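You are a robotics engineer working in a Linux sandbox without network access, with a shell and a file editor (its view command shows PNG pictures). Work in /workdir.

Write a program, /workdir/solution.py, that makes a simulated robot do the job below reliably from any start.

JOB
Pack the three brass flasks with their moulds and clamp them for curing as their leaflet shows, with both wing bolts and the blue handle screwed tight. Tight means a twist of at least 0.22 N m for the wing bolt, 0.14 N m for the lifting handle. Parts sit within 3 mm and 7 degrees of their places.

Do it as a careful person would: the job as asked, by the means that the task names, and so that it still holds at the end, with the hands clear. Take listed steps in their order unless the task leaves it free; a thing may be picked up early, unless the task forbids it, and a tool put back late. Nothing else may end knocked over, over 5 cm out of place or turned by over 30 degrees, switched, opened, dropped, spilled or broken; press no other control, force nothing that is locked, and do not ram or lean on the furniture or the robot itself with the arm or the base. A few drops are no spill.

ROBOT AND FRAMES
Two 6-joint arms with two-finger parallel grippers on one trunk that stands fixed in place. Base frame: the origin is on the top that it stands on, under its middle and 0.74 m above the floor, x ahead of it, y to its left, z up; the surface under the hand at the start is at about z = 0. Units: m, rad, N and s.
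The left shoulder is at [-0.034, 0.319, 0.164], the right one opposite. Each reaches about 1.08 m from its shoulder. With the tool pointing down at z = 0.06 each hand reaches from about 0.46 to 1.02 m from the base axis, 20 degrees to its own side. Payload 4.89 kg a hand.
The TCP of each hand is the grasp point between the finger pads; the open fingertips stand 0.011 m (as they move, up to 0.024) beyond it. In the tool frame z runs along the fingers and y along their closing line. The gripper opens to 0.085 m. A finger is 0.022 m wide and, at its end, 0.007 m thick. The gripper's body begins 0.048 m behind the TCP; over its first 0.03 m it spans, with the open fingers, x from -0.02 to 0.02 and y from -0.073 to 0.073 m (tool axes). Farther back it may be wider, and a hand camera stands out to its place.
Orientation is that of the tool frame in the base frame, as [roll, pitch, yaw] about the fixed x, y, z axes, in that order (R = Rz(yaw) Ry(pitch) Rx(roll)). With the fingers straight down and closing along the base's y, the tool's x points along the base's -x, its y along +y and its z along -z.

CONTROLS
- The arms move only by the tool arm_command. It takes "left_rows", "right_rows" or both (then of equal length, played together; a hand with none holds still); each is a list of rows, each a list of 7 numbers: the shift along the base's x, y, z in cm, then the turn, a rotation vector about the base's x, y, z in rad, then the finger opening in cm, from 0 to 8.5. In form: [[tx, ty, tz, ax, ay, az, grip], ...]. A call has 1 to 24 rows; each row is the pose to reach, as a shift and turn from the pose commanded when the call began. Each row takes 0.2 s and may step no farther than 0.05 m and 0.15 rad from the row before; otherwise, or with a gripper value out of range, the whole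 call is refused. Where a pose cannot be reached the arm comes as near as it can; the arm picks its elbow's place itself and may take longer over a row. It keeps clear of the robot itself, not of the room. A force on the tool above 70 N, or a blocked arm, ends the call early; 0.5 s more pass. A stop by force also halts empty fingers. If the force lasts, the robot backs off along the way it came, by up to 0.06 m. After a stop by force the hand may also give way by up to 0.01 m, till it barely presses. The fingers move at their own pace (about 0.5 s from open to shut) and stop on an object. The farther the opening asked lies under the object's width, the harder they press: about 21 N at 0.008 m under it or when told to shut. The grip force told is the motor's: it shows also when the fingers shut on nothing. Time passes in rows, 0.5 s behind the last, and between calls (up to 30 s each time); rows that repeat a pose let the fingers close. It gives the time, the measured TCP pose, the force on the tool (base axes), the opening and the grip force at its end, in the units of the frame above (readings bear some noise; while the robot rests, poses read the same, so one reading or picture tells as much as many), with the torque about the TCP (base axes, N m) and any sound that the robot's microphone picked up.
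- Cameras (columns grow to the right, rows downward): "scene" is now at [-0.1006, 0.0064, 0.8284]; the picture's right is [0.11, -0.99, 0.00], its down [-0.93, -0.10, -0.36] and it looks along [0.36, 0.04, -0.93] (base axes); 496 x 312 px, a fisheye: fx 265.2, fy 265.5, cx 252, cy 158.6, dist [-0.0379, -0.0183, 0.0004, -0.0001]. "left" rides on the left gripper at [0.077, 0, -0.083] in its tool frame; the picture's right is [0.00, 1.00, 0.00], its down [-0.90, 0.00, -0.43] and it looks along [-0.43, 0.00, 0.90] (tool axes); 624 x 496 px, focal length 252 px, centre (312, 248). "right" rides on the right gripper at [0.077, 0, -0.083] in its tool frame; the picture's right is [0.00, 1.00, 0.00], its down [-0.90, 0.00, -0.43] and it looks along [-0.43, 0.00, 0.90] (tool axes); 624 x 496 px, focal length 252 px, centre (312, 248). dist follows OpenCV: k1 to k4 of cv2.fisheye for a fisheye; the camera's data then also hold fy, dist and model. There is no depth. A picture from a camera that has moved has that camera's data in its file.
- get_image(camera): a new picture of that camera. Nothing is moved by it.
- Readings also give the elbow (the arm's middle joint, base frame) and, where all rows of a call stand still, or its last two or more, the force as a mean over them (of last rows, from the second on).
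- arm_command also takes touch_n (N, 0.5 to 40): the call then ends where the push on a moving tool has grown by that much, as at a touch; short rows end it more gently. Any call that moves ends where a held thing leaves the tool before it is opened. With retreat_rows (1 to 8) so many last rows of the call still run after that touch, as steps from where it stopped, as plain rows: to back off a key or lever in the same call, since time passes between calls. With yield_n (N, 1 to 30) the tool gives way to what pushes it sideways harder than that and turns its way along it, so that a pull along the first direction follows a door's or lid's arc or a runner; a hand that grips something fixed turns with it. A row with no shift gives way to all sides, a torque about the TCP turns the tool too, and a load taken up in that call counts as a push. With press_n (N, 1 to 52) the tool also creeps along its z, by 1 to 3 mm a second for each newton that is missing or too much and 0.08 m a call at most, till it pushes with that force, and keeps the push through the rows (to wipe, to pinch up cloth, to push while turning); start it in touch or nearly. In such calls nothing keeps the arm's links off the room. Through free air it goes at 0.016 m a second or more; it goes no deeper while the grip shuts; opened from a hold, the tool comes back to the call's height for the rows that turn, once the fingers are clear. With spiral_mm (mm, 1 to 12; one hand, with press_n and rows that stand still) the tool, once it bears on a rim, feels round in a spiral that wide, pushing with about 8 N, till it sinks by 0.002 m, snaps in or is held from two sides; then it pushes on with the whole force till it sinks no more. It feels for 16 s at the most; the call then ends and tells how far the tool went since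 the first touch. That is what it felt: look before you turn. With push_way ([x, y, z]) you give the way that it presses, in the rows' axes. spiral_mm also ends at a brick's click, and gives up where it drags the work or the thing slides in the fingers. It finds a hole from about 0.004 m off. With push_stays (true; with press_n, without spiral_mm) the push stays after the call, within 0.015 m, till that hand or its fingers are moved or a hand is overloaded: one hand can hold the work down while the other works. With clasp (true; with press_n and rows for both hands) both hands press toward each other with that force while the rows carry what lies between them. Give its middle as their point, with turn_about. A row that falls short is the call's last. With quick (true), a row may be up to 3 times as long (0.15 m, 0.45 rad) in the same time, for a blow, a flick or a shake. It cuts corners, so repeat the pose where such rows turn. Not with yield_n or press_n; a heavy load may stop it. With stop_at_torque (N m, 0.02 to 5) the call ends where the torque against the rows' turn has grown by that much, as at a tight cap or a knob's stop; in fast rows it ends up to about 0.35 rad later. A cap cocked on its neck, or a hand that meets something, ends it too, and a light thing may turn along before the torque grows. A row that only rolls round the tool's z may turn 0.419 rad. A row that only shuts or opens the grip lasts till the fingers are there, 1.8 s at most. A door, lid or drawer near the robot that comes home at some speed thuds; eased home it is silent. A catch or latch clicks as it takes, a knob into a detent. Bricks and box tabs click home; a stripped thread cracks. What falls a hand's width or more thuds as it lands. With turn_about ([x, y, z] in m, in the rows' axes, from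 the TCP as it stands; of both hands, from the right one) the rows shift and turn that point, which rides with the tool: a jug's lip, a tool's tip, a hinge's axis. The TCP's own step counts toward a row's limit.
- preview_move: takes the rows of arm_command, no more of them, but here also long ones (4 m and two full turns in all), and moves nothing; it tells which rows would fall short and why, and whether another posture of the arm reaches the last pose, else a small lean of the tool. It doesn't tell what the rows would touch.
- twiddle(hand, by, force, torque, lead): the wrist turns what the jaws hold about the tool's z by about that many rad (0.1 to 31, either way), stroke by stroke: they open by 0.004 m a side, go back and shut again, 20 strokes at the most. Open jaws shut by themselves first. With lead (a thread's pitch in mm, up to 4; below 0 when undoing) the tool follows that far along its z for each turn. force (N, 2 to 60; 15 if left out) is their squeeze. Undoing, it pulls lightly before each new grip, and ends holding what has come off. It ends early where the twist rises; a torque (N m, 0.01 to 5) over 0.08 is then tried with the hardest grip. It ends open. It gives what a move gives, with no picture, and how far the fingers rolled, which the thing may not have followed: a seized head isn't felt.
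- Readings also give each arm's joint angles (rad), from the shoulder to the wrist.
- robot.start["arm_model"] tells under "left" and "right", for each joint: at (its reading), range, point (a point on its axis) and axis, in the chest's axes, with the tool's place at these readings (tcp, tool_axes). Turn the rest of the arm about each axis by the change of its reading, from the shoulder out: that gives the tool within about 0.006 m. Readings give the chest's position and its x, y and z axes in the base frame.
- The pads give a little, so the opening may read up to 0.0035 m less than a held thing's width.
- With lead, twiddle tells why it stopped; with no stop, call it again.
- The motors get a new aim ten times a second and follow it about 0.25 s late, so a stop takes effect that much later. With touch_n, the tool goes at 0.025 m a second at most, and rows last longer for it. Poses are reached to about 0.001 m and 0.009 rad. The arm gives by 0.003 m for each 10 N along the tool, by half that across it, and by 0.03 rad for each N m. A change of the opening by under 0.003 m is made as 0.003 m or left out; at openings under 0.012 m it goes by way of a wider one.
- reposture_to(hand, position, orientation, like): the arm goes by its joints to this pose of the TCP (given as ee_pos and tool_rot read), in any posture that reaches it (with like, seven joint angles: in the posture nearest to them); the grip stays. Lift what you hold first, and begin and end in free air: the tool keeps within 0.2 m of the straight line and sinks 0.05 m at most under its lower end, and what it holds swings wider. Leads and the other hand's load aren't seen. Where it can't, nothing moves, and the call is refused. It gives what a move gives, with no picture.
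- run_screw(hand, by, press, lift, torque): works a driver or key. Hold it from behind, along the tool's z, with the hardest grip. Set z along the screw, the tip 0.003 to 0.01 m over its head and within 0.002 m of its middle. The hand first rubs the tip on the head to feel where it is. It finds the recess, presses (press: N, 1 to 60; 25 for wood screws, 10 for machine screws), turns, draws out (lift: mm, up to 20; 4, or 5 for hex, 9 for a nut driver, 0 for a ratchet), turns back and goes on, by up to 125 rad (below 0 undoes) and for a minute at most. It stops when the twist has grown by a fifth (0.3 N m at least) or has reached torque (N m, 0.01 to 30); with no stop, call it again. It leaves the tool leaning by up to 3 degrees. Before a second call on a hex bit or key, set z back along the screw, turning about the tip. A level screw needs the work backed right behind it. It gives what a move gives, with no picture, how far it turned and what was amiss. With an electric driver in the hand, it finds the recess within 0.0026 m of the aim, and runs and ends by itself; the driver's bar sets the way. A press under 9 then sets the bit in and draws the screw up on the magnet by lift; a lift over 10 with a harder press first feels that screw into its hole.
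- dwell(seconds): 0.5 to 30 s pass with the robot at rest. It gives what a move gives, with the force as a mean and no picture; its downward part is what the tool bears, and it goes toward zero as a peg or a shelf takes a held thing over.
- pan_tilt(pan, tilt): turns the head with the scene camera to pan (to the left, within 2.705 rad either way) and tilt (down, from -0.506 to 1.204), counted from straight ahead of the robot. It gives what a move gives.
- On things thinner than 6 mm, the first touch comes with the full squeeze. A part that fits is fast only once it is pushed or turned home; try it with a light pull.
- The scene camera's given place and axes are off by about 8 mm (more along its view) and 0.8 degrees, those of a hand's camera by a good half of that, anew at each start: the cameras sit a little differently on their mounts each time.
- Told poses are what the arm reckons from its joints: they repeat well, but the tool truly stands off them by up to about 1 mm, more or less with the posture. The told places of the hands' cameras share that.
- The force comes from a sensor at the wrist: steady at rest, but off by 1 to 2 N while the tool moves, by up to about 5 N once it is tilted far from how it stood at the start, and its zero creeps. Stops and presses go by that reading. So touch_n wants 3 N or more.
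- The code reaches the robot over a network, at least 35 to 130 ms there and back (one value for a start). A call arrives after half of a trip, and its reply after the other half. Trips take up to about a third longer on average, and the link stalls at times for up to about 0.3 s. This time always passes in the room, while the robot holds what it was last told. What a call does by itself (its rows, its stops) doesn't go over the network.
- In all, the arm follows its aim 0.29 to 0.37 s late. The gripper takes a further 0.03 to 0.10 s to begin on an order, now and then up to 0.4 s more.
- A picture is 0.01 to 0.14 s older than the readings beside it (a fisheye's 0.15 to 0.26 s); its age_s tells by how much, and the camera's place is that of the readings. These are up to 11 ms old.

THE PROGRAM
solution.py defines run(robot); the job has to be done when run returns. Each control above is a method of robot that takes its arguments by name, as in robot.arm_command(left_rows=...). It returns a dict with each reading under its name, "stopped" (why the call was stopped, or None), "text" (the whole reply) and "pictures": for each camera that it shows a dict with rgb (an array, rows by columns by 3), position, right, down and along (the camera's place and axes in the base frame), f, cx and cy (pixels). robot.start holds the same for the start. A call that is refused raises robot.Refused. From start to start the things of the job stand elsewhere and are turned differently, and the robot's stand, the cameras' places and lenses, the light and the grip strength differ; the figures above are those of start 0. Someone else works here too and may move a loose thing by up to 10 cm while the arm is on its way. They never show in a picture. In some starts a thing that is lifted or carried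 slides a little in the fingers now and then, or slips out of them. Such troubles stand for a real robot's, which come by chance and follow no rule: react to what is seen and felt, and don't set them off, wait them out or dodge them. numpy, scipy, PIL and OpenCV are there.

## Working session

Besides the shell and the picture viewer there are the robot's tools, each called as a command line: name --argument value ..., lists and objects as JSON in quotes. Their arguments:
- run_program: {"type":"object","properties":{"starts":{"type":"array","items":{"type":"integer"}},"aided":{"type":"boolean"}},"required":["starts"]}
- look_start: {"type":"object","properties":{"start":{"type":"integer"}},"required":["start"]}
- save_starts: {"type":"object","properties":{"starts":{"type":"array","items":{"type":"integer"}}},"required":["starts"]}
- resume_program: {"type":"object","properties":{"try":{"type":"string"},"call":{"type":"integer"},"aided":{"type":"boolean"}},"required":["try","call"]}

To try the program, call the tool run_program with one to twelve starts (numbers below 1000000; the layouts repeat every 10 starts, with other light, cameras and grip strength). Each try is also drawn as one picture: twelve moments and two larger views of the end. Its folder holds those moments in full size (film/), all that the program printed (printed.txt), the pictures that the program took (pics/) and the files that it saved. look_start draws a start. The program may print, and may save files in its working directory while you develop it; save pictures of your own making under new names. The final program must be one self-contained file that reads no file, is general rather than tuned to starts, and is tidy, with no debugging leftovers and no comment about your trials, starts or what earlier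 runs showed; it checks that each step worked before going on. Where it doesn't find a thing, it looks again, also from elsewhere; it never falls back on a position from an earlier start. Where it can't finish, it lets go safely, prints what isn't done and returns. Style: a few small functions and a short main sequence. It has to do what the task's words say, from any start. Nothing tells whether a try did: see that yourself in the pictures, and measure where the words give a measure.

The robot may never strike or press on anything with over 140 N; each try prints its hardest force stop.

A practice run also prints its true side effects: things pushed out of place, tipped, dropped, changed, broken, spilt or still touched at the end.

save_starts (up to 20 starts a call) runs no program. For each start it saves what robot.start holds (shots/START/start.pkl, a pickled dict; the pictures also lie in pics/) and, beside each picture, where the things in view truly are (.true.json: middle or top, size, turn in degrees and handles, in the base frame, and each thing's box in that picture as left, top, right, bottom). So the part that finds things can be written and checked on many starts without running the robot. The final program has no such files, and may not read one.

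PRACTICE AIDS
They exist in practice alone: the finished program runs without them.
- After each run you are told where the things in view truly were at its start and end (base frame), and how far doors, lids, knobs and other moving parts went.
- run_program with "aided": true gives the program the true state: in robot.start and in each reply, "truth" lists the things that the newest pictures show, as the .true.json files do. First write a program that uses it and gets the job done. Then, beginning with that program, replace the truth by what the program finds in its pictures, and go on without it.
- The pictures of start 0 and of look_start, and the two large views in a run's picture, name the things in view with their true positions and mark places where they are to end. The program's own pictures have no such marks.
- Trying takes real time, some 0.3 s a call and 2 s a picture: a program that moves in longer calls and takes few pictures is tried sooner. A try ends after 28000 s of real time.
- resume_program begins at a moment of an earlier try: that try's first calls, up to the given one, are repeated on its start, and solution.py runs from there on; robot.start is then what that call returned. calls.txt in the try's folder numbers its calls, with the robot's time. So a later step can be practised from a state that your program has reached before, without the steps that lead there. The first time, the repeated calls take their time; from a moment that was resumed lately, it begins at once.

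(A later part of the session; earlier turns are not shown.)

```bash
cd /workdir/dev; cat p6_job.py
```

```text
# ---------------------------------------------------------------- choosing a grip

SPINS = [turn("z", k * 30 * DEG) for k in range(12)]
Plan = collections.namedtuple("Plan", "cost arm grip opening aside spin end_spin")


def grip_on(kind, tilt=0.0):
    """The tool's pose in a part's frame, with the fingers' lowest corner at the part's `tip`."""
    reach, half = fingertip(kind.width), 0.011
    back = shift((reach - half) * np.sin(tilt), 0, kind.tip + reach * np.cos(tilt) + half * abs(np.sin(tilt)))
    return back @ pointing_down(0, tilt)


@functools.cache
def grips(kind):
    """Ways to take a part, plainest first: cost, the tool's pose in the part's frame, opening, sideways approach."""
    shifts = [(x, z) for x in ((0, 12, -12) if kind in (*FLASK, PLATE) else [0])
              for z in ((0, 6) if kind in (LOWER, UPPER) else [0])]
    asides = [0] if kind in IN_RACK else (0, 35, -35)
    tilts = range(0 if kind is BOLT else -48, 49, 8)
    ways = [(abs(tilt) / 12 + abs(x) / 4 + z / 2 + (9 - play) / 1.5 + abs(aside) / 10,
             shift(x * MM, 0, z * MM) @ grip_on(kind, tilt * DEG), kind.width + play * MM, aside * MM)
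            for tilt, (x, z), play, aside in itertools.product(tilts, shifts, (9, 5), asides)]
    return sorted(ways, key=lambda way: way[0])


def approach(pose, aside=0.0, height=RISE):
    """The tool's poses on its way up from a grip: straight at first, then also along the fingers' closing line."""
    return [pose] + [shift(z=0.02 + share * (height - 0.02)) @ pose @ shift(y=share * aside) for share in (0, 0.3, 0.6, 1)]


def headroom(bench, goal):
    """How far over its goal a part is carried: clear of the stack, on which only the screws may stand higher."""
    top = max(part.points[:, 2].max() for part in bench.packed if part.kind not in IN_RACK)
    return max(RISE, top + 0.022 - goal[2, 3]) if norm((goal[:3, 3] - bench.packed[0].place)[:2]) < 0.07 else RISE


def best_plan(bench, thing, goal, extra=()):
    """The way to take a thing to its goal that leaves the most room, with turns of their frames; or None."""
    kind, height, best, least = thing.kind, headroom(bench, goal), None, np.inf
    for arm, handicap in ((bench.left, 0.0), (bench.right, 12.0)):
        space, after = (Space(scene, arm, REST[bench.other(arm).side], extra) for scene in (bench, bench.without(thing)))
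        for (cost, grip, opening, aside), spin in itertools.product(grips(kind), SPINS[::1 if kind.is_round else 6]):
            if cost + handicap >= least:
                break
            path, hand = approach(thing.pose @ spin @ grip, aside), hand_spheres(opening)
            cost += handicap + 0.3 * norm(offset(arm.aim, path[0])[3:]) + space.pinch_at(path, hand)
            if cost >= least or not (space.has_exit(path[-1], hand) and after.has_exit(path[-1], holding(Thing(kind, inv(grip))))):
                continue
            same_way = SPINS[0 if (thing.pose @ spin)[:3, 0] @ goal[:3, 0] > 0 else 6]
            for end_spin in SPINS if kind.is_round else SPINS[::6] if kind is BOLT else [same_way]:
                end = approach(goal @ end_spin @ grip, height=height)
                total = cost + 0.3 * norm(offset(path[0], end[0])[3:])
                if total < least and (total := total + space.pinch_at(end, hand_spheres(kind.width + PLAY))) < least:
                    best, least = Plan(total, arm, grip, opening, aside, spin, end_spin), total
    return best


def hardship(bench, thing):
    """The cost of taking a thing once the flasks stand at their full height."""
    base = bench.packed[0]
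    plan = best_plan(bench, thing, base.pose @ shift(z=0.15), [planes_of(prism(OCTAGON, 0, 143)) @ inv(base.pose)])
    return plan.cost if plan else np.inf


def free_spots(bench, kind, near):
    """Poses on the table, nearest first, with room for a part and for the fingers."""
    base = bench.packed[0]
    spots = [shift(*base.place[:2] + [x, y]) @ turn("z", heading(base.pose))
             for x in np.arange(-0.16, 0.17, 0.02) for y in np.arange(-0.24, 0.21, 0.02)]
    return sorted((spot for spot in spots if bench.gap(apply(spot, kind.points)) > 0.028),
                  key=lambda spot: norm(spot[:2, 3] - near[:2]))


def best_slide(bench, thing, goal):
    """An arm and a path that slide a part, with the shut fingers in its hollow, to where it can be gripped; or None."""
    clear, costs = bench.without(thing), {}
    for length, (x, y) in itertools.product((0.04, 0.06, 0.08), circle(1, count=12)):
        way = np.array([x, y, 0]) * length
        if min(clear.gap(thing.points + share * way) for share in (0.3, 0.6, 1, 1.2)) > 0.008:
            if plan := best_plan(clear, Thing(thing.kind, shift(*way) @ thing.pose), goal):
                costs[tuple(way + 0.012 * unit(way))] = plan.cost + 100 * length
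    spaces = {arm: Space(clear, arm, REST[bench.other(arm).side]) for arm in bench.arms}
    for way, arm, tilt, spin in itertools.product(sorted(costs, key=costs.get), spaces, (0, 15, -15, 30, -30), SPINS):
        start = shift(z=0.005) @ thing.pose @ spin @ grip_on(thing.kind, tilt * DEG)
        path = [*approach(start)[::-1], *approach(shift(*way) @ start)]
        if spaces[arm].pinch_at(path, hand_spheres(0)) < 5 and spaces[arm].has_exit(path[0], hand_spheres(0)):
            return arm, path


# ---------------------------------------------------------------- taking and placing

def refit(view, thing, scene, least=0.5):
    """Corrects a thing's pose from a near view, which has to bear it out."""
    fit([view], [thing], LEANING if thing.kind is BOLT else UPRIGHT, scene)
    if support([view], thing, scene) < least:
        raise Failed(f"the {thing.kind.name} is not where it should be")


def refit_stack(view, bench, cover):
    """Corrects the poses of the packed parts as one, then those of the plate and what it carries."""
    for first in [k for k, part in enumerate(bench.packed) if part.kind in (BASE, PLATE)]:
        parts = bench.packed[first:]
        whole = Thing(as_one(parts), np.eye(4))
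        refit(view, whole, [cover], 0.3)
        for part in parts:
            part.pose = whole.pose @ part.pose


def straddle(arm, kind, pose):
    """Comes down to a pose with the open fingers on both sides of a part."""
    for stage in (shift(z=0.02) @ pose, pose):
        if arm.line(stage, touch_n=8) and arm.pose[2, 3] - pose[2, 3] > 0.002:
            raise Failed(f"the fingers met something beside the {kind.name}")


def ungrasp(arm, aside=0.0):
    arm.open()
    arm.follow(approach(arm.aim, aside)[1:])


def take(bench, thing, plan):
    """Looks at a thing from just above, grips it and lifts it."""
    arm, thing.pose = plan.arm, thing.pose @ plan.spin
    rest(bench, bench.other(arm))
    arm.opening = plan.opening
    travel(bench, arm, approach(thing.pose @ plan.grip, plan.aside)[-1])
    refit(arm.look(), thing, bench.things)
    straddle(arm, thing.kind, thing.pose @ plan.grip)
    arm.close(thing.kind)
    bench.things.remove(thing)
    arm.load, arm.source = Thing(thing.kind, inv(plan.grip)), (thing.pose, plan.aside)
    arm.follow(approach(arm.aim, plan.aside))


def draw_out(bench, arm, path):
    """Sets the shut fingers into a part, as deep as they go, and slides it along."""
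    rest(bench, bench.other(arm))
    arm.opening = 0.0
    travel(bench, arm, path[0])
    arm.line(path[4], touch_n=5)
    arm.line(shift(*(path[5] - path[4])[:3, 3]) @ arm.aim, touch_n=15)
    arm.follow(approach(arm.aim))
    arm.opening = WIDE


def take_one(bench, kind, goal):
    """Lifts a part of a kind, first one that lies on the stack or that the stack would hem in; gives the plan."""
    things = bench.loose(kind)
    if len(things) > 1 and kind in FLASK:
        things.sort(key=lambda thing: -hardship(bench, thing))
    for thing in sorted(things, key=lambda thing: norm((thing.place - goal[:3, 3])[:2]) > 0.03):
        if plan := best_plan(bench, thing, goal):
            take(bench, thing, plan)
            return plan
    for thing in things:
        if kind in FLASK and (slide := best_slide(bench, thing, goal)):
            draw_out(bench, *slide)
            raise Failed(f"the {kind.name} had to be slid out of a cramped place")
    raise NoWay(f"there is no room to take the {kind.name}")


def slipped(tool, load, shifts, drops, swings):
    """Poses that a load may have got into by sliding along the pads (mm), down them (mm) and swinging (degrees)."""
    pinch = tool @ shift(z=fingertip(load.kind.width) - 0.008)
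    return [shift(z=-z * MM) @ pinch @ shift(x * MM) @ turn("y", swing * DEG) @ inv(pinch) @ tool @ load.pose
            for x, z, swing in itertools.product(shifts, drops, swings)]


def sight_load(arm):
    """Measures how the load lies in the fingers: as it was gripped, unless it has clearly slipped. Gives the view."""
    view, load = arm.look(), arm.load
    held, score = best_fit([view], load.kind, [view.tool @ load.pose], AS_GRIPPED, [])
    load.pose = inv(view.tool) @ held.pose
    slips = slipped(view.tool, load, (-5, 0, 5), (0, 4, 9), (-16, -8, -3, 0, 3, 8, 16))
    held, better = best_fit([view], load.kind, slips, SLIPPED, [])
    if max(score, better) < 0.45:
        raise Failed(f"the {load.kind.name} has shifted in the fingers")
    if better > score + 0.1:
        load.pose = inv(view.tool) @ held.pose
    return view


def collar_near(bench, place):
    """Where the plate's collar nearest to a place is, seen from above."""
    plate = next(part for part in bench.packed if part.kind is PLATE)
    collars = apply(plate.pose, np.outer(POSTS, [MM, 0, 0]))[:, :2]
    return collars[norm(collars - place[:2], axis=1).argmin()]


def sight_bolt(bench, arm):
    """Measures how a bolt hangs over its collar; each of two cameras tells that across its line of sight."""
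    bolt = arm.aim @ arm.load.pose
    angles = [(heading(arm.aim) / DEG + way * yaw, tilt) for yaw in (90, 120, 60, 140, 40) for way in (1, -1) for tilt in (40, 25)]
    aside, own = *views_from(bench, bench.other(arm), vantages(bolt[:3, 3], 0.3, angles), 1), arm.look()
    rest(bench, bench.other(arm))
    shaft, score = best_fit([aside], SHAFT, slipped(own.tool, arm.load, [0], [0], range(-21, 22, 3)), LEANING, [])
    if score < 0.45:
        raise Failed("the wing bolt has shifted in the fingers")
    sides, readings, height = [], [], shaft.place[2]
    for view in (aside, own):
        fit([view], [shaft], LEANING)
        refit_stack(view, bench, Thing(BOLT, shaft.pose))
        sides.append(unit(np.cross(UP, shaft.place - view.pose[:3, 3]))[:2])
        readings.append(sides[-1] @ np.c_[shaft.place[:2] - collar_near(bench, shaft.place), shaft.pose[:2, 2]])
    foot, lean = np.linalg.solve(sides, readings).T
    arm.load.pose = inv(own.tool) @ twist([*collar_near(bench, shaft.place) + foot, height, -lean[1], lean[0], 0]) \
        @ turn("z", heading(bolt))


def hover(bench, arm, goal):
    travel(bench, arm, shift(z=headroom(bench, goal)) @ goal @ inv(arm.load.pose))


def set_down(bench, arm, goal):
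    """Lowers the load to its goal, and tells whether it bears there. A bolt draws the plate into line on its way."""
    kind, pose = arm.load.kind, goal @ inv(arm.load.pose)
    entry = shift(*collar_near(bench, goal[:3, 3]) - goal[:2, 3]) @ pose if kind is BOLT else pose
    arm.line(shift(z=headroom(bench, goal) - 0.008) @ entry)
    if kind is BOLT:
        if arm.line(shift(z=0.014) @ entry, touch_n=6):
            return False
        arm.line(shift(z=0.01) @ pose)
    bears = arm.line(shift(z=-0.006) @ pose, touch_n=8)
    if kind is HANDLE and arm.pose[2, 3] - pose[2, 3] > 0.001:
        arm.feel_for_hole()
    return bears and arm.pose[2, 3] - pose[2, 3] < {SPRING: 0.008, BOLT: 0.003}.get(kind, 0.0018)


def release(bench, arm, goal):
    """Lets go of the load at its goal; gives a view of it, and the thing."""
    thing = Thing(arm.load.kind, goal)
    bench.things.append(thing)
    ungrasp(arm)
    return arm.look(), thing


def seat_for(carrier, z, x, base):
    """A part's pose on its carrier; flask parts use the play between them to keep the stack over the base."""
    pose = carrier.pose @ shift(x * MM, 0, z * MM)
    drift = offset(pose, base.pose) * [1, 1, 0, 0, 0, 0]
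    drift[5] = (heading(base.pose) - heading(pose) + np.pi / 2) % np.pi - np.pi / 2
    play = np.array([0.7 * MM] * 3 + [1.0 * DEG] * 3) * (carrier.kind not in (BASE, PLATE))
    return moved(pose, np.clip(0.6 * drift, -play, play))


def sits(thing, seat):
    miss = norm(thing.points.mean(0) - Thing(thing.kind, seat).points.mean(0))
    skew = 0.0 if thing.kind.is_round or thing.kind is BOLT else np.sin(heading(thing.pose) - heading(seat))
    return miss < (0.0045 if thing.kind is BOLT else 0.003) and max(norm(thing.pose[:2, 2]), abs(skew)) < np.sin(4 * DEG)


def insert(bench, kind, seat):
    """Takes a part and lowers it into its seat, a little aside if it catches; gives it as it is seen to lie."""
    plan = take_one(bench, kind, seat())
    arm, spin = plan.arm, plan.end_spin
    for aside in [(0, 0), (0, 0), *circle(0.0012, count=4)]:
        hover(bench, arm, seat() @ spin)
        if kind is BOLT:
            sight_bolt(bench, arm)
        else:
            refit_stack(sight_load(arm), bench, Thing(kind, arm.aim @ arm.load.pose))
        above = arm.aim
        if set_down(bench, arm, seat() @ spin @ shift(*aside)):
            view, thing = release(bench, arm, seat() @ spin)
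            refit_stack(view, bench, thing)
            refit(view, thing, bench.things, 0.4)
            return thing
        arm.line(shift(z=above[2, 3] - arm.aim[2, 3]) @ arm.aim)
    raise Failed(f"the {kind.name} does not go into its place")


def install(bench, kind, carrier, z, x=0):
    """Sees to it that a part of a kind sits on its carrier, z mm up and x mm along."""
    seat = functools.partial(seat_for, carrier, z, x, bench.packed[0])
    bench.expected = Thing(kind, seat())
    thing = next((thing for thing in bench.loose(kind) if sits(thing, seat())), None) or insert(bench, kind, seat)
    if not sits(thing, seat()):
        raise Failed(f"the {kind.name} lies askew")
    bench.packed.append(thing)
    return thing


def make_room(bench):
    """Moves the plate away in good time if the stack would come to stand in the way of taking it."""
    (plate,) = bench.loose(PLATE)
    if hardship(bench, plate) > 5:
        for spot in free_spots(bench, PLATE, plate.place):
            if hardship(bench, Thing(PLATE, spot)) < 4 and (plan := best_plan(bench, plate, spot)):
                take(bench, plate, plan)
                hover(bench, plan.arm, spot @ plan.end_spin)
                sight_load(plan.arm)
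                set_down(bench, plan.arm, spot @ plan.end_spin)
                return refit(*release(bench, plan.arm, spot @ plan.end_spin), bench.things)


# ---------------------------------------------------------------- screwing

# How fast the twist rises once a screw bites (N m a rad), and the push (N) that keeps the loose stack from turning along.
TURNING = {HANDLE: (0.55, 28), BOLT: (0.25, 0)}
# The torques aimed at (N m): what is asked for, the thread's friction and a margin.
SNUG, TIGHT = 0.14, {HANDLE: 0.22, BOLT: 0.32}
# How far the hand follows the sideways drag of a screw that it turns off centre (m a N).
CENTRING = 0.00012


def half_turn_start(space, thing):
    """The tool's first pose of the half turn over a screw that has the most room; or None."""
    options, hand = [(np.inf, None)], hand_spheres(thing.kind.width + PLAY)
    for spin in SPINS:
        start = shift(*thing.place) @ spin @ grip_on(thing.kind)
        poses = [start @ turn("z", angle) for angle in np.linspace(-0.2, np.pi + 0.2, 9)]
        pinch = space.pinch_at([shift(z=RISE) @ start, *poses], hand)
        if pinch < np.inf:
            options.append((pinch + abs(inverse(space.side, start)[5] + np.pi / 2), start))
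    return min(options, key=lambda option: option[0])[1]


def find_screw(view, thing):
    """Corrects a screw's pose, however it is turned, from a view from just above."""
    poses = [thing.pose @ turn("z", yaw) for yaw in np.arange(0, np.pi, 15 * DEG)]
    seen, score = best_fit([view], thing.kind, poses, LEANING if thing.kind is BOLT else UPRIGHT, [])
    if score < 0.5:
        raise Failed(f"the {thing.kind.name} is not where it should be")
    thing.pose = shift(*seen.points.mean(0)[:2], thing.place[2]) @ turn("z", heading(seen.pose))


def reach_screw(bench, thing):
    """Straddles a screw with the arm that has room to turn it; gives the arm and the turn that is left."""
    for arm in bench.arms:
        start = half_turn_start(Space(bench, arm, REST[bench.other(arm).side]), thing)
        if start is not None:
            rest(bench, bench.other(arm))
            arm.opening = thing.kind.width + PLAY
            travel(bench, arm, shift(z=RISE) @ start)
            find_screw(arm.look(), thing)
            lead = 0.0 if thing.kind.is_round else (heading(start) - heading(thing.pose)) % np.pi
            arm.roll(lead)
            straddle(arm, thing.kind, shift(*thing.place[:2] - start[:2, 3]) @ start @ turn("z", lead))
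            return arm, np.pi - lead
    raise NoWay(f"there is no room to turn the {thing.kind.name}")


def stroke(arm, kind, angle, torque):
    """Grips, turns in portions too small to overdo the torque, and lets go; tells whether the torque was reached."""
    (stiffness, push), idle, lack = TURNING[kind], arm.read("ft_torque")[2], 0.0
    arm.close(kind)
    arm.push(push)
    while angle > 0 and lack >= 0:
        portion = min(angle, (lack + 0.03) / stiffness)
        arm.roll(portion, -PITCH * portion / (2 * np.pi))
        angle, lack = angle - portion, torque + idle - arm.read("ft_torque")[2]
    drag = arm.read("force")
    arm.open()
    arm.line(shift(*CENTRING * (drag - arm.read("force"))[:2]) @ arm.aim)
    return lack < 0


def tighten(bench, thing, torque):
    """Screws a thing down by half turns till it takes the torque."""
    arm, angle = reach_screw(bench, thing)
    for _ in range(18):
        tight = stroke(arm, thing.kind, angle, torque)
        thing.pose = arm.aim @ inv(grip_on(thing.kind))
        if tight:
            bench.torques[thing] = torque
            return ungrasp(arm)
        arm.roll(-np.pi)
        angle = np.pi
    raise Failed(f"the {thing.kind.name} does not come tight")


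# ---------------------------------------------------------------- the job

def put_back(bench, arm):
    """Returns the load to where it was taken from."""
    pose, aside = arm.source
    path = approach(pose @ inv(arm.load.pose), aside)
    travel(bench, arm, path[-1])
    arm.follow(path[:0:-1])
    if arm.line(shift(z=-0.005) @ path[0], touch_n=8) and arm.load.kind in IN_RACK:
        arm.feel_for_hole()
    bench.things.append(Thing(arm.load.kind, pose))
    ungrasp(arm, aside)


def let_go(bench):
    """Puts back what is held, opens the fingers and frees the hands."""
    for arm in bench.arms:
        if arm.load:
            put_back(bench, arm)
        arm.open()
        if not Space(bench, arm).has_exit(arm.aim, arm.hand):
            arm.line(shift(z=0.025) @ arm.aim)


def recover(bench):
    """Lets go and finds the things anew."""
    let_go(bench)
    views = views_from(bench, bench.left, OVERVIEW)
    find_stack(bench, views)
    search(bench, views)


def persist(bench, step, *arguments):
    """Does a step, and after a mishap tries again."""
    for attempt in range(6):
        try:
            if attempt:
                recover(bench)
            return step(bench, *arguments)
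        except Failed as mishap:
            print(f"Looking again: {mishap}.")
    raise Failed("too many mishaps in one step")


def pack_and_clamp(bench):
    """The leaflet's steps; heights are in mm over the part below."""
    survey(bench)
    persist(bench, make_room)
    top = base = bench.packed[0]
    for mould in MOULDS:
        lower = persist(bench, install, LOWER, top, 11 if top is base else 9.05)
        persist(bench, install, mould, lower, 7)
        upper = persist(bench, install, UPPER, lower, 19)
        top = persist(bench, install, LID, upper, 15)
    plate = persist(bench, install, PLATE, top, 9.05)
    for x in POSTS:
        persist(bench, install, SPRING, plate, 14, x)
    handle = persist(bench, install, HANDLE, plate, 11.8)
    persist(bench, tighten, handle, TIGHT[HANDLE])
    first, second = [persist(bench, install, BOLT, base, 58, x) for x in POSTS]
    for bolt, torque in ((first, SNUG), (second, TIGHT[BOLT]), (first, TIGHT[BOLT])):
        persist(bench, tighten, bolt, torque)
    for arm in bench.arms:
        rest(bench, arm)


def undone(bench):
    """What is still to be done, in words."""
    to_place = [kind.name for kind in missing(bench.packed) if kind is not BASE]
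    to_tighten = [part.kind.name for part in bench.packed if bench.torques.get(part, 0) < TIGHT.get(part.kind, 0)]
    return f"Not in place: {', '.join(to_place) or 'nothing'}. In place but not tight: {', '.join(to_tighten) or 'nothing'}."


def run(robot):
    bench = Bench(robot)
    try:
        pack_and_clamp(bench)
        print("Done.")
    except (Failed, robot.Refused) as reason:
        with contextlib.suppress(Failed, robot.Refused):
            let_go(bench)
        print(f"Stopped: {reason}. {undone(bench)}")
```

```bash
cd /workdir/dev; cat p1_geometry.py p2_shapes.py
```

```text
"""Packs three dental flasks and clamps them, as the FLASK CLAMP leaflet shows.

Parts are found and measured by fitting edge models to the hand cameras' pictures; the same
models serve to plan grasps and paths. Poses are 4 x 4 matrices in the base frame, in metres.
"""
import collections
import contextlib
import copy
import functools
import itertools

import cv2
import numpy as np
from scipy.spatial.distance import cdist
from scipy.spatial.transform import Rotation

MM = 0.001
DEG = np.pi / 180
UP = np.array([0.0, 0.0, 1.0])


class Failed(Exception):
    """A step did not work."""


class NoWay(Failed):
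    """The arm cannot get there safely."""


# ---------------------------------------------------------------- geometry

def shift(x=0.0, y=0.0, z=0.0):
    pose = np.eye(4)
    pose[:3, 3] = x, y, z
    return pose


def turn(axis, angle):
    i, j = {"x": (1, 2), "y": (2, 0), "z": (0, 1)}[axis]
    pose = np.eye(4)
    pose[i, i] = pose[j, j] = np.cos(angle)
    pose[j, i], pose[i, j] = np.sin(angle), -np.sin(angle)
    return pose


def twist(step):
    """The pose of a six-vector: a shift and a rotation vector."""
    pose = shift(*step[:3])
    pose[:3, :3] = Rotation.from_rotvec(step[3:6]).as_matrix()
    return pose


def moved(pose, step):
    """The pose shifted, and turned about its own origin, along the base's axes."""
    return shift(*pose[:3, 3]) @ twist(step) @ shift(*-pose[:3, 3]) @ pose


def offset(start, end):
    """The six-vector that moves one pose to another."""
    return np.r_[end[:3, 3] - start[:3, 3], Rotation.from_matrix(end[:3, :3] @ start[:3, :3].T).as_rotvec()]


def apply(pose, points):
    return points @ pose[:3, :3].T + pose[:3, 3]


def carried(pose, spheres):
    return np.c_[apply(pose, spheres[:, :3]), spheres[:, 3]]


def grown(spheres, margin):
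    return spheres + [0, 0, 0, margin]


def heading(pose):
    return np.arctan2(pose[1, 0], pose[0, 0])


def unit(vectors):
    return vectors / np.maximum(norm(vectors, axis=-1, keepdims=True), 1e-12)


def pointing_down(yaw, tilt=0.0):
    """Tool axes with the camera on the side of yaw and the fingertips tilted away from it."""
    return turn("z", yaw) @ turn("y", tilt) @ turn("x", np.pi)


norm, inv = np.linalg.norm, np.linalg.inv


# ---------------------------------------------------------------- the arms

SHOULDER = np.array([0.06, -0.42, 0.164])
UPPER_ARM, FOREARM, SIDE_OFFSET, WRIST, TOOL = 0.425, 0.392, 0.134, 0.1, 0.242
TOOL_AT_ZERO = np.array([[-1.0, 0, 0, 0], [0, 0, 1, TOOL], [0, 1, 0, 0], [0, 0, 0, 1]])
MIRROR = {"right": np.eye(4), "left": np.diag([1.0, -1, 1, 1])}
JOINT_LOW = np.array([-2.0, -1.5, 0.25, -1.0, 0.5, -2.98])
JOINT_HIGH = np.array([2.0, 1.85, 2.8, 4.6, 2.64, 2.98])


def forward(side, joints):
    """The tool's pose, and spheres (x, y, z, radius) round the arm's links."""
    shoulder = MIRROR[side] @ shift(*SHOULDER) @ turn("z", joints[0]) @ turn("y", joints[1])
    elbow = shoulder @ shift(z=UPPER_ARM) @ turn("y", joints[2])
    wrist = elbow @ shift(z=FOREARM) @ turn("y", -joints[3])
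    tool = wrist @ shift(WRIST, SIDE_OFFSET) @ turn("x", -joints[4]) @ turn("y", joints[5]) @ TOOL_AT_ZERO
    return tool @ MIRROR[side], np.vstack([carried(*link) for link in zip((shoulder, elbow, wrist), LINKS)])


def inverse(side, pose):
    """The joint angles for a pose of the tool, elbow up; None where it is out of reach."""
    centre = shift(*-SHOULDER) @ MIRROR[side] @ pose @ MIRROR[side] @ inv(TOOL_AT_ZERO)
    radius = norm(centre[:2, 3])
    if radius < SIDE_OFFSET + 0.02:
        return None
    pan = np.arctan2(centre[1, 3], centre[0, 3]) - np.arcsin(SIDE_OFFSET / radius)
    local = turn("z", -pan) @ centre
    pitch = np.arctan2(-local[0, 1], -local[2, 1])
    out, up = local[0, 3] - WRIST * np.cos(pitch), local[2, 3] + WRIST * np.sin(pitch)
    cosine = (out ** 2 + up ** 2 - UPPER_ARM ** 2 - FOREARM ** 2) / (2 * UPPER_ARM * FOREARM)
    bend = np.arccos(np.clip(cosine, -1, 1))
    lift = np.arctan2(out, up) - np.arctan2(FOREARM * np.sin(bend), UPPER_ARM + FOREARM * cosine)
    joints = np.array([pan, lift, bend, lift + bend - pitch, np.arccos(np.clip(local[1, 1], -1, 1)),
                       np.arctan2(-local[1, 0], local[1, 2])])
    return joints if (joints > JOINT_LOW).all() and (joints < JOINT_HIGH).all() else None


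def beads(start, end, count):
    """Spheres in a row, from and to (x, y, z, radius) in mm."""
    return np.linspace(start, end, count) * MM


LINKS = [np.vstack([beads((0, 40, 0, 62), (0, 150, 0, 62), 4), beads((0, 138, 50, 50), (0, 138, 400, 50), 8)]),
         np.vstack([beads((0, 10, 0, 60), (0, 150, 0, 60), 4), beads((0, 7, 50, 42), (0, 7, 390, 42), 9)]),
         np.vstack([beads((0, -15, 0, 42), (0, 130, 0, 42), 5), beads((-20, 134, 0, 42), (110, 134, 0, 42), 5)])]


def fingertip(opening):
    """How far the fingertips stand beyond the TCP."""
    return np.sqrt(0.0575 ** 2 - (opening / 2 - 0.0056) ** 2) - 0.033


@functools.lru_cache
def hand_spheres(opening):
    """Spheres round the fingers, their links, the gripper's body and the camera, in the tool frame."""
    gap, tip = opening / 2 / MM, fingertip(opening) / MM
    knuckle, elbow = (gap + 25, tip - 51), (55 + min(gap, 25) * 0.3, -60 - gap * 0.55)
    rows = [beads((0, 0, -118, 40), (0, 0, -260, 42), 7), beads((0, -22, -72, 21), (0, 22, -72, 21), 3),
            beads((81, -5, -97, 22), (81, 5, -97, 22), 2), beads((45, 0, -118, 9), (62, 0, -110, 9), 2),
            beads((-42, 0, -92, 19), (-42, 0, -110, 19), 2)]
    for s in (-1, 1):
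        rows += [beads((x, s * (gap + 3.5), tip - 3, 3.5), (x, s * (gap + 3.5), tip - 36, 3.5), 6) for x in (-8, 0, 8)]
        for x in (-1, 1):
            rows += [beads((7 * x, s * (gap + 9), tip - 12, 4.5), (9 * x, s * (gap + 10), tip - 44, 6), 5),
                     beads((11 * x, s * knuckle[0], knuckle[1], 8), (11 * x, s * elbow[0], elbow[1], 8), 5),
                     beads((12 * x, s * (gap + 7), tip - 50, 8), (12 * x, s * 13, -78, 8), 4)]
    return np.vstack(rows)


# ---------------------------------------------------------------- the parts, in mm

def rounded(a, b, r):
    angles = np.concatenate([np.linspace(k, k + 1, 5) for k in range(4)]) * np.pi / 2
    corners = np.repeat([[1, 1], [-1, 1], [-1, -1], [1, -1]], 5, axis=0) * [a - r, b - r]
    return corners + r * np.c_[np.cos(angles), np.sin(angles)]


def circle(r, x=0.0, count=20):
    angles = np.arange(count) * 2 * np.pi / count
    return np.c_[x + r * np.cos(angles), r * np.sin(angles)]


def prism(outline, low, high=None, axes=(0, 1, 2)):
    """The two end faces of an extruded outline; with one height, the rim of a hole or a pocket."""
    return np.array([np.c_[outline, np.full(len(outline), z)][:, axes] for z in (low, high) if z is not None]) * MM


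def planes_of(faces):
    """Twenty side planes and two end planes (normal, -distance) of a convex prism."""
    low, high = faces
    axis = unit(high[0] - low[0])
    sides = unit(np.cross(np.roll(low, -1, axis=0) - low, axis))
    sides *= np.sign(((low - low.mean(0)) * sides).sum())
    pick = np.arange(20) % len(low)
    normals, corners = np.vstack([sides[pick], -axis, axis]), np.vstack([low[pick], low[0], high[0]])
    return np.c_[normals, -(normals * corners).sum(1)]


def edges_of(faces):
    """Rows of: point, tangent, the normals of the two faces that meet there, 1 if it shows only as an outline."""
    first, ahead = faces[0], np.roll(faces, -1, axis=1)
    if len(faces) == 1:
        lines = [(first, ahead[0], UP, UP, 0)]
    else:
        normals = planes_of(faces)[:, :3]
        sides = normals[:len(first)]
        lines = [(first, ahead[0], sides, normals[20], 0), (faces[1], ahead[1], sides, normals[21], 0),
                 (first, faces[1], sides, np.roll(sides, 1, axis=0), 1)]
    rows = []
    for *vectors, smooth in lines:
        for start, end, one, other in zip(*np.broadcast_arrays(*vectors)):
            count = max(1, round(norm(end - start) / 0.0025))
            rows += [np.r_[start + (k + 0.5) / count * (end - start), unit(end - start), one, other, smooth]
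                     for k in range(count)]
    return np.array(rows)


class Kind:
    """A sort of part: its shape and colour, its width between the jaws and how low the fingertips may go."""

    def __init__(self, name, colour, prisms, width=0.0, tip=0.0, hollow=False, is_round=False):
        self.name, self.colour, self.hollow, self.is_round = name, np.array(colour), hollow, is_round
        self.width, self.tip = width * MM, tip * MM
        self.solids = np.array([planes_of(faces) for faces in prisms if len(faces) == 2])
        self.edges = np.vstack([edges_of(faces) for faces in prisms])
        self.points = self.edges[:, :3]


class Thing:
    def __init__(self, kind, pose):
        self.kind, self.pose = kind, pose

    @property
    def solids(self):
        return self.kind.solids @ inv(self.pose)

    @property
    def points(self):
        return apply(self.pose, self.kind.points)

    @property
    def place(self):
        return self.pose[:3, 3]


def as_one(things):
    """Several things as one rigid kind, whose frame is the base frame."""
    kind, edges = copy.copy(things[0].kind), []
    for thing in things:
        vectors = thing.kind.edges[:, 3:12].reshape(-1, 3) @ thing.pose[:3, :3].T
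        edges.append(np.c_[thing.points, vectors.reshape(-1, 9), thing.kind.edges[:, 12]])
    kind.solids, kind.edges = np.vstack([thing.solids for thing in things]), np.vstack(edges)
    kind.points = kind.edges[:, :3]
    return kind


OCTAGON = np.array([(45.8, -8.1), (45.8, 8.1), (27.8, 23.9), (-27.8, 23.9),
                    (-45.8, 8.1), (-45.8, -8.1), (-27.8, -23.9), (27.8, -23.9)])
POCKET = rounded(25.3, 15.2, 8.9)
WING = np.array([(-8.2, 132), (8.2, 132), (21.8, 145), (21.8, 152), (19.6, 154.2), (-19.6, 154.2), (-21.8, 152), (-21.8, 145)])
POSTS, RACK_HOLES, PINS = (-60, 60), (-52.2, 52.2), (-38.5, 38.5)
BRASS, STEEL = (-0.25, 0.8, -0.17), (0.0, 0.0, 0.0)

BASE = Kind("base", STEEL, [prism(rounded(73.8, 35.9, 11.7), 0, 14), prism(POCKET, 14)]
            + [prism(circle(9, x), 14, 62.4) for x in POSTS] + [prism(circle(6.6, x), 62.4) for x in POSTS])
LOWER = Kind("lower half", BRASS, [prism(OCTAGON, 3.1, 18.8), prism(rounded(30.8, 20.7, 13.2), 18.8)]
             + [prism(circle(2.4, x, 8), 18.8, 29.3) for x in PINS], width=48, tip=5)
UPPER = Kind("upper half", BRASS, [prism(OCTAGON, 0, 17.9), prism(rounded(29.9, 19.9, 12.5), 17.9)]
             + [prism(circle(2.8, x, 8), 17.9) for x in PINS], width=48, tip=3, hollow=True)
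LID = Kind("lid", BRASS, [prism(OCTAGON, 3.8, 12.1), prism(POCKET, 12.1)], width=48, tip=4.2)
FLASK = (LOWER, UPPER, LID)
MOULDS = [Kind(f"{name} mould", colour, [prism(rounded(29.5, 19.4, 12.8), 0, 19.2)], width=38.5, tip=13)
          for name, colour in (("yellow", (0.0, 0.95, -0.28)), ("blue", (0.0, -0.39, 0.08)), ("pink", (0.15, 0.44, 0.16)))]
PLATE = Kind("pressure plate", (-0.8, 0.0, 0.0), [prism(rounded(74.5, 18.8, 10.7), 3.2, 14.1), prism(circle(4.4, 0, 12), 14.1)]
             + [prism(circle(5.9, x, 12), 14.1, 20) for x in POSTS] + [prism(circle(4.5, x, 12), 20) for x in POSTS],
             width=38, tip=4.5)
SPRING = Kind("spring", (-0.4, 1.0, 0.45), [prism(circle(10), 0, 25.6), prism(circle(6.8), 25.6)],
              width=20, tip=9, is_round=True)
HANDLE = Kind("handle", (-0.4, -1.1, 0.0), [prism(circle(17.2), 41.3, 58), prism(circle(5, 0, 12), 11.5, 41.3),
                                            prism(circle(8.3), 7.5, 9.1), prism(circle(3.8, 0, 12), 0, 7.5)],
              width=34, tip=42, is_round=True)
SHAFT = Kind("bolt's shaft", STEEL, [prism(circle(3.8, 0, 12), 0, 130)])
BOLT = Kind("wing bolt", STEEL, [prism(WING, -2.9, 2.9, axes=(2, 0, 1)), prism(circle(6, 0, 12), 132, 145.5),
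                                 prism(circle(10.7), 130, 132), prism(circle(3.8, 0, 12), 0, 130)], width=44, tip=142)
RACK = Kind("rack", STEEL, [prism(rounded(70.1, 22.2, 4.3), 0, 33.6)]
            + [prism(circle(4.3, x, 12), 33.6) for x in (0, *RACK_HOLES)])
```

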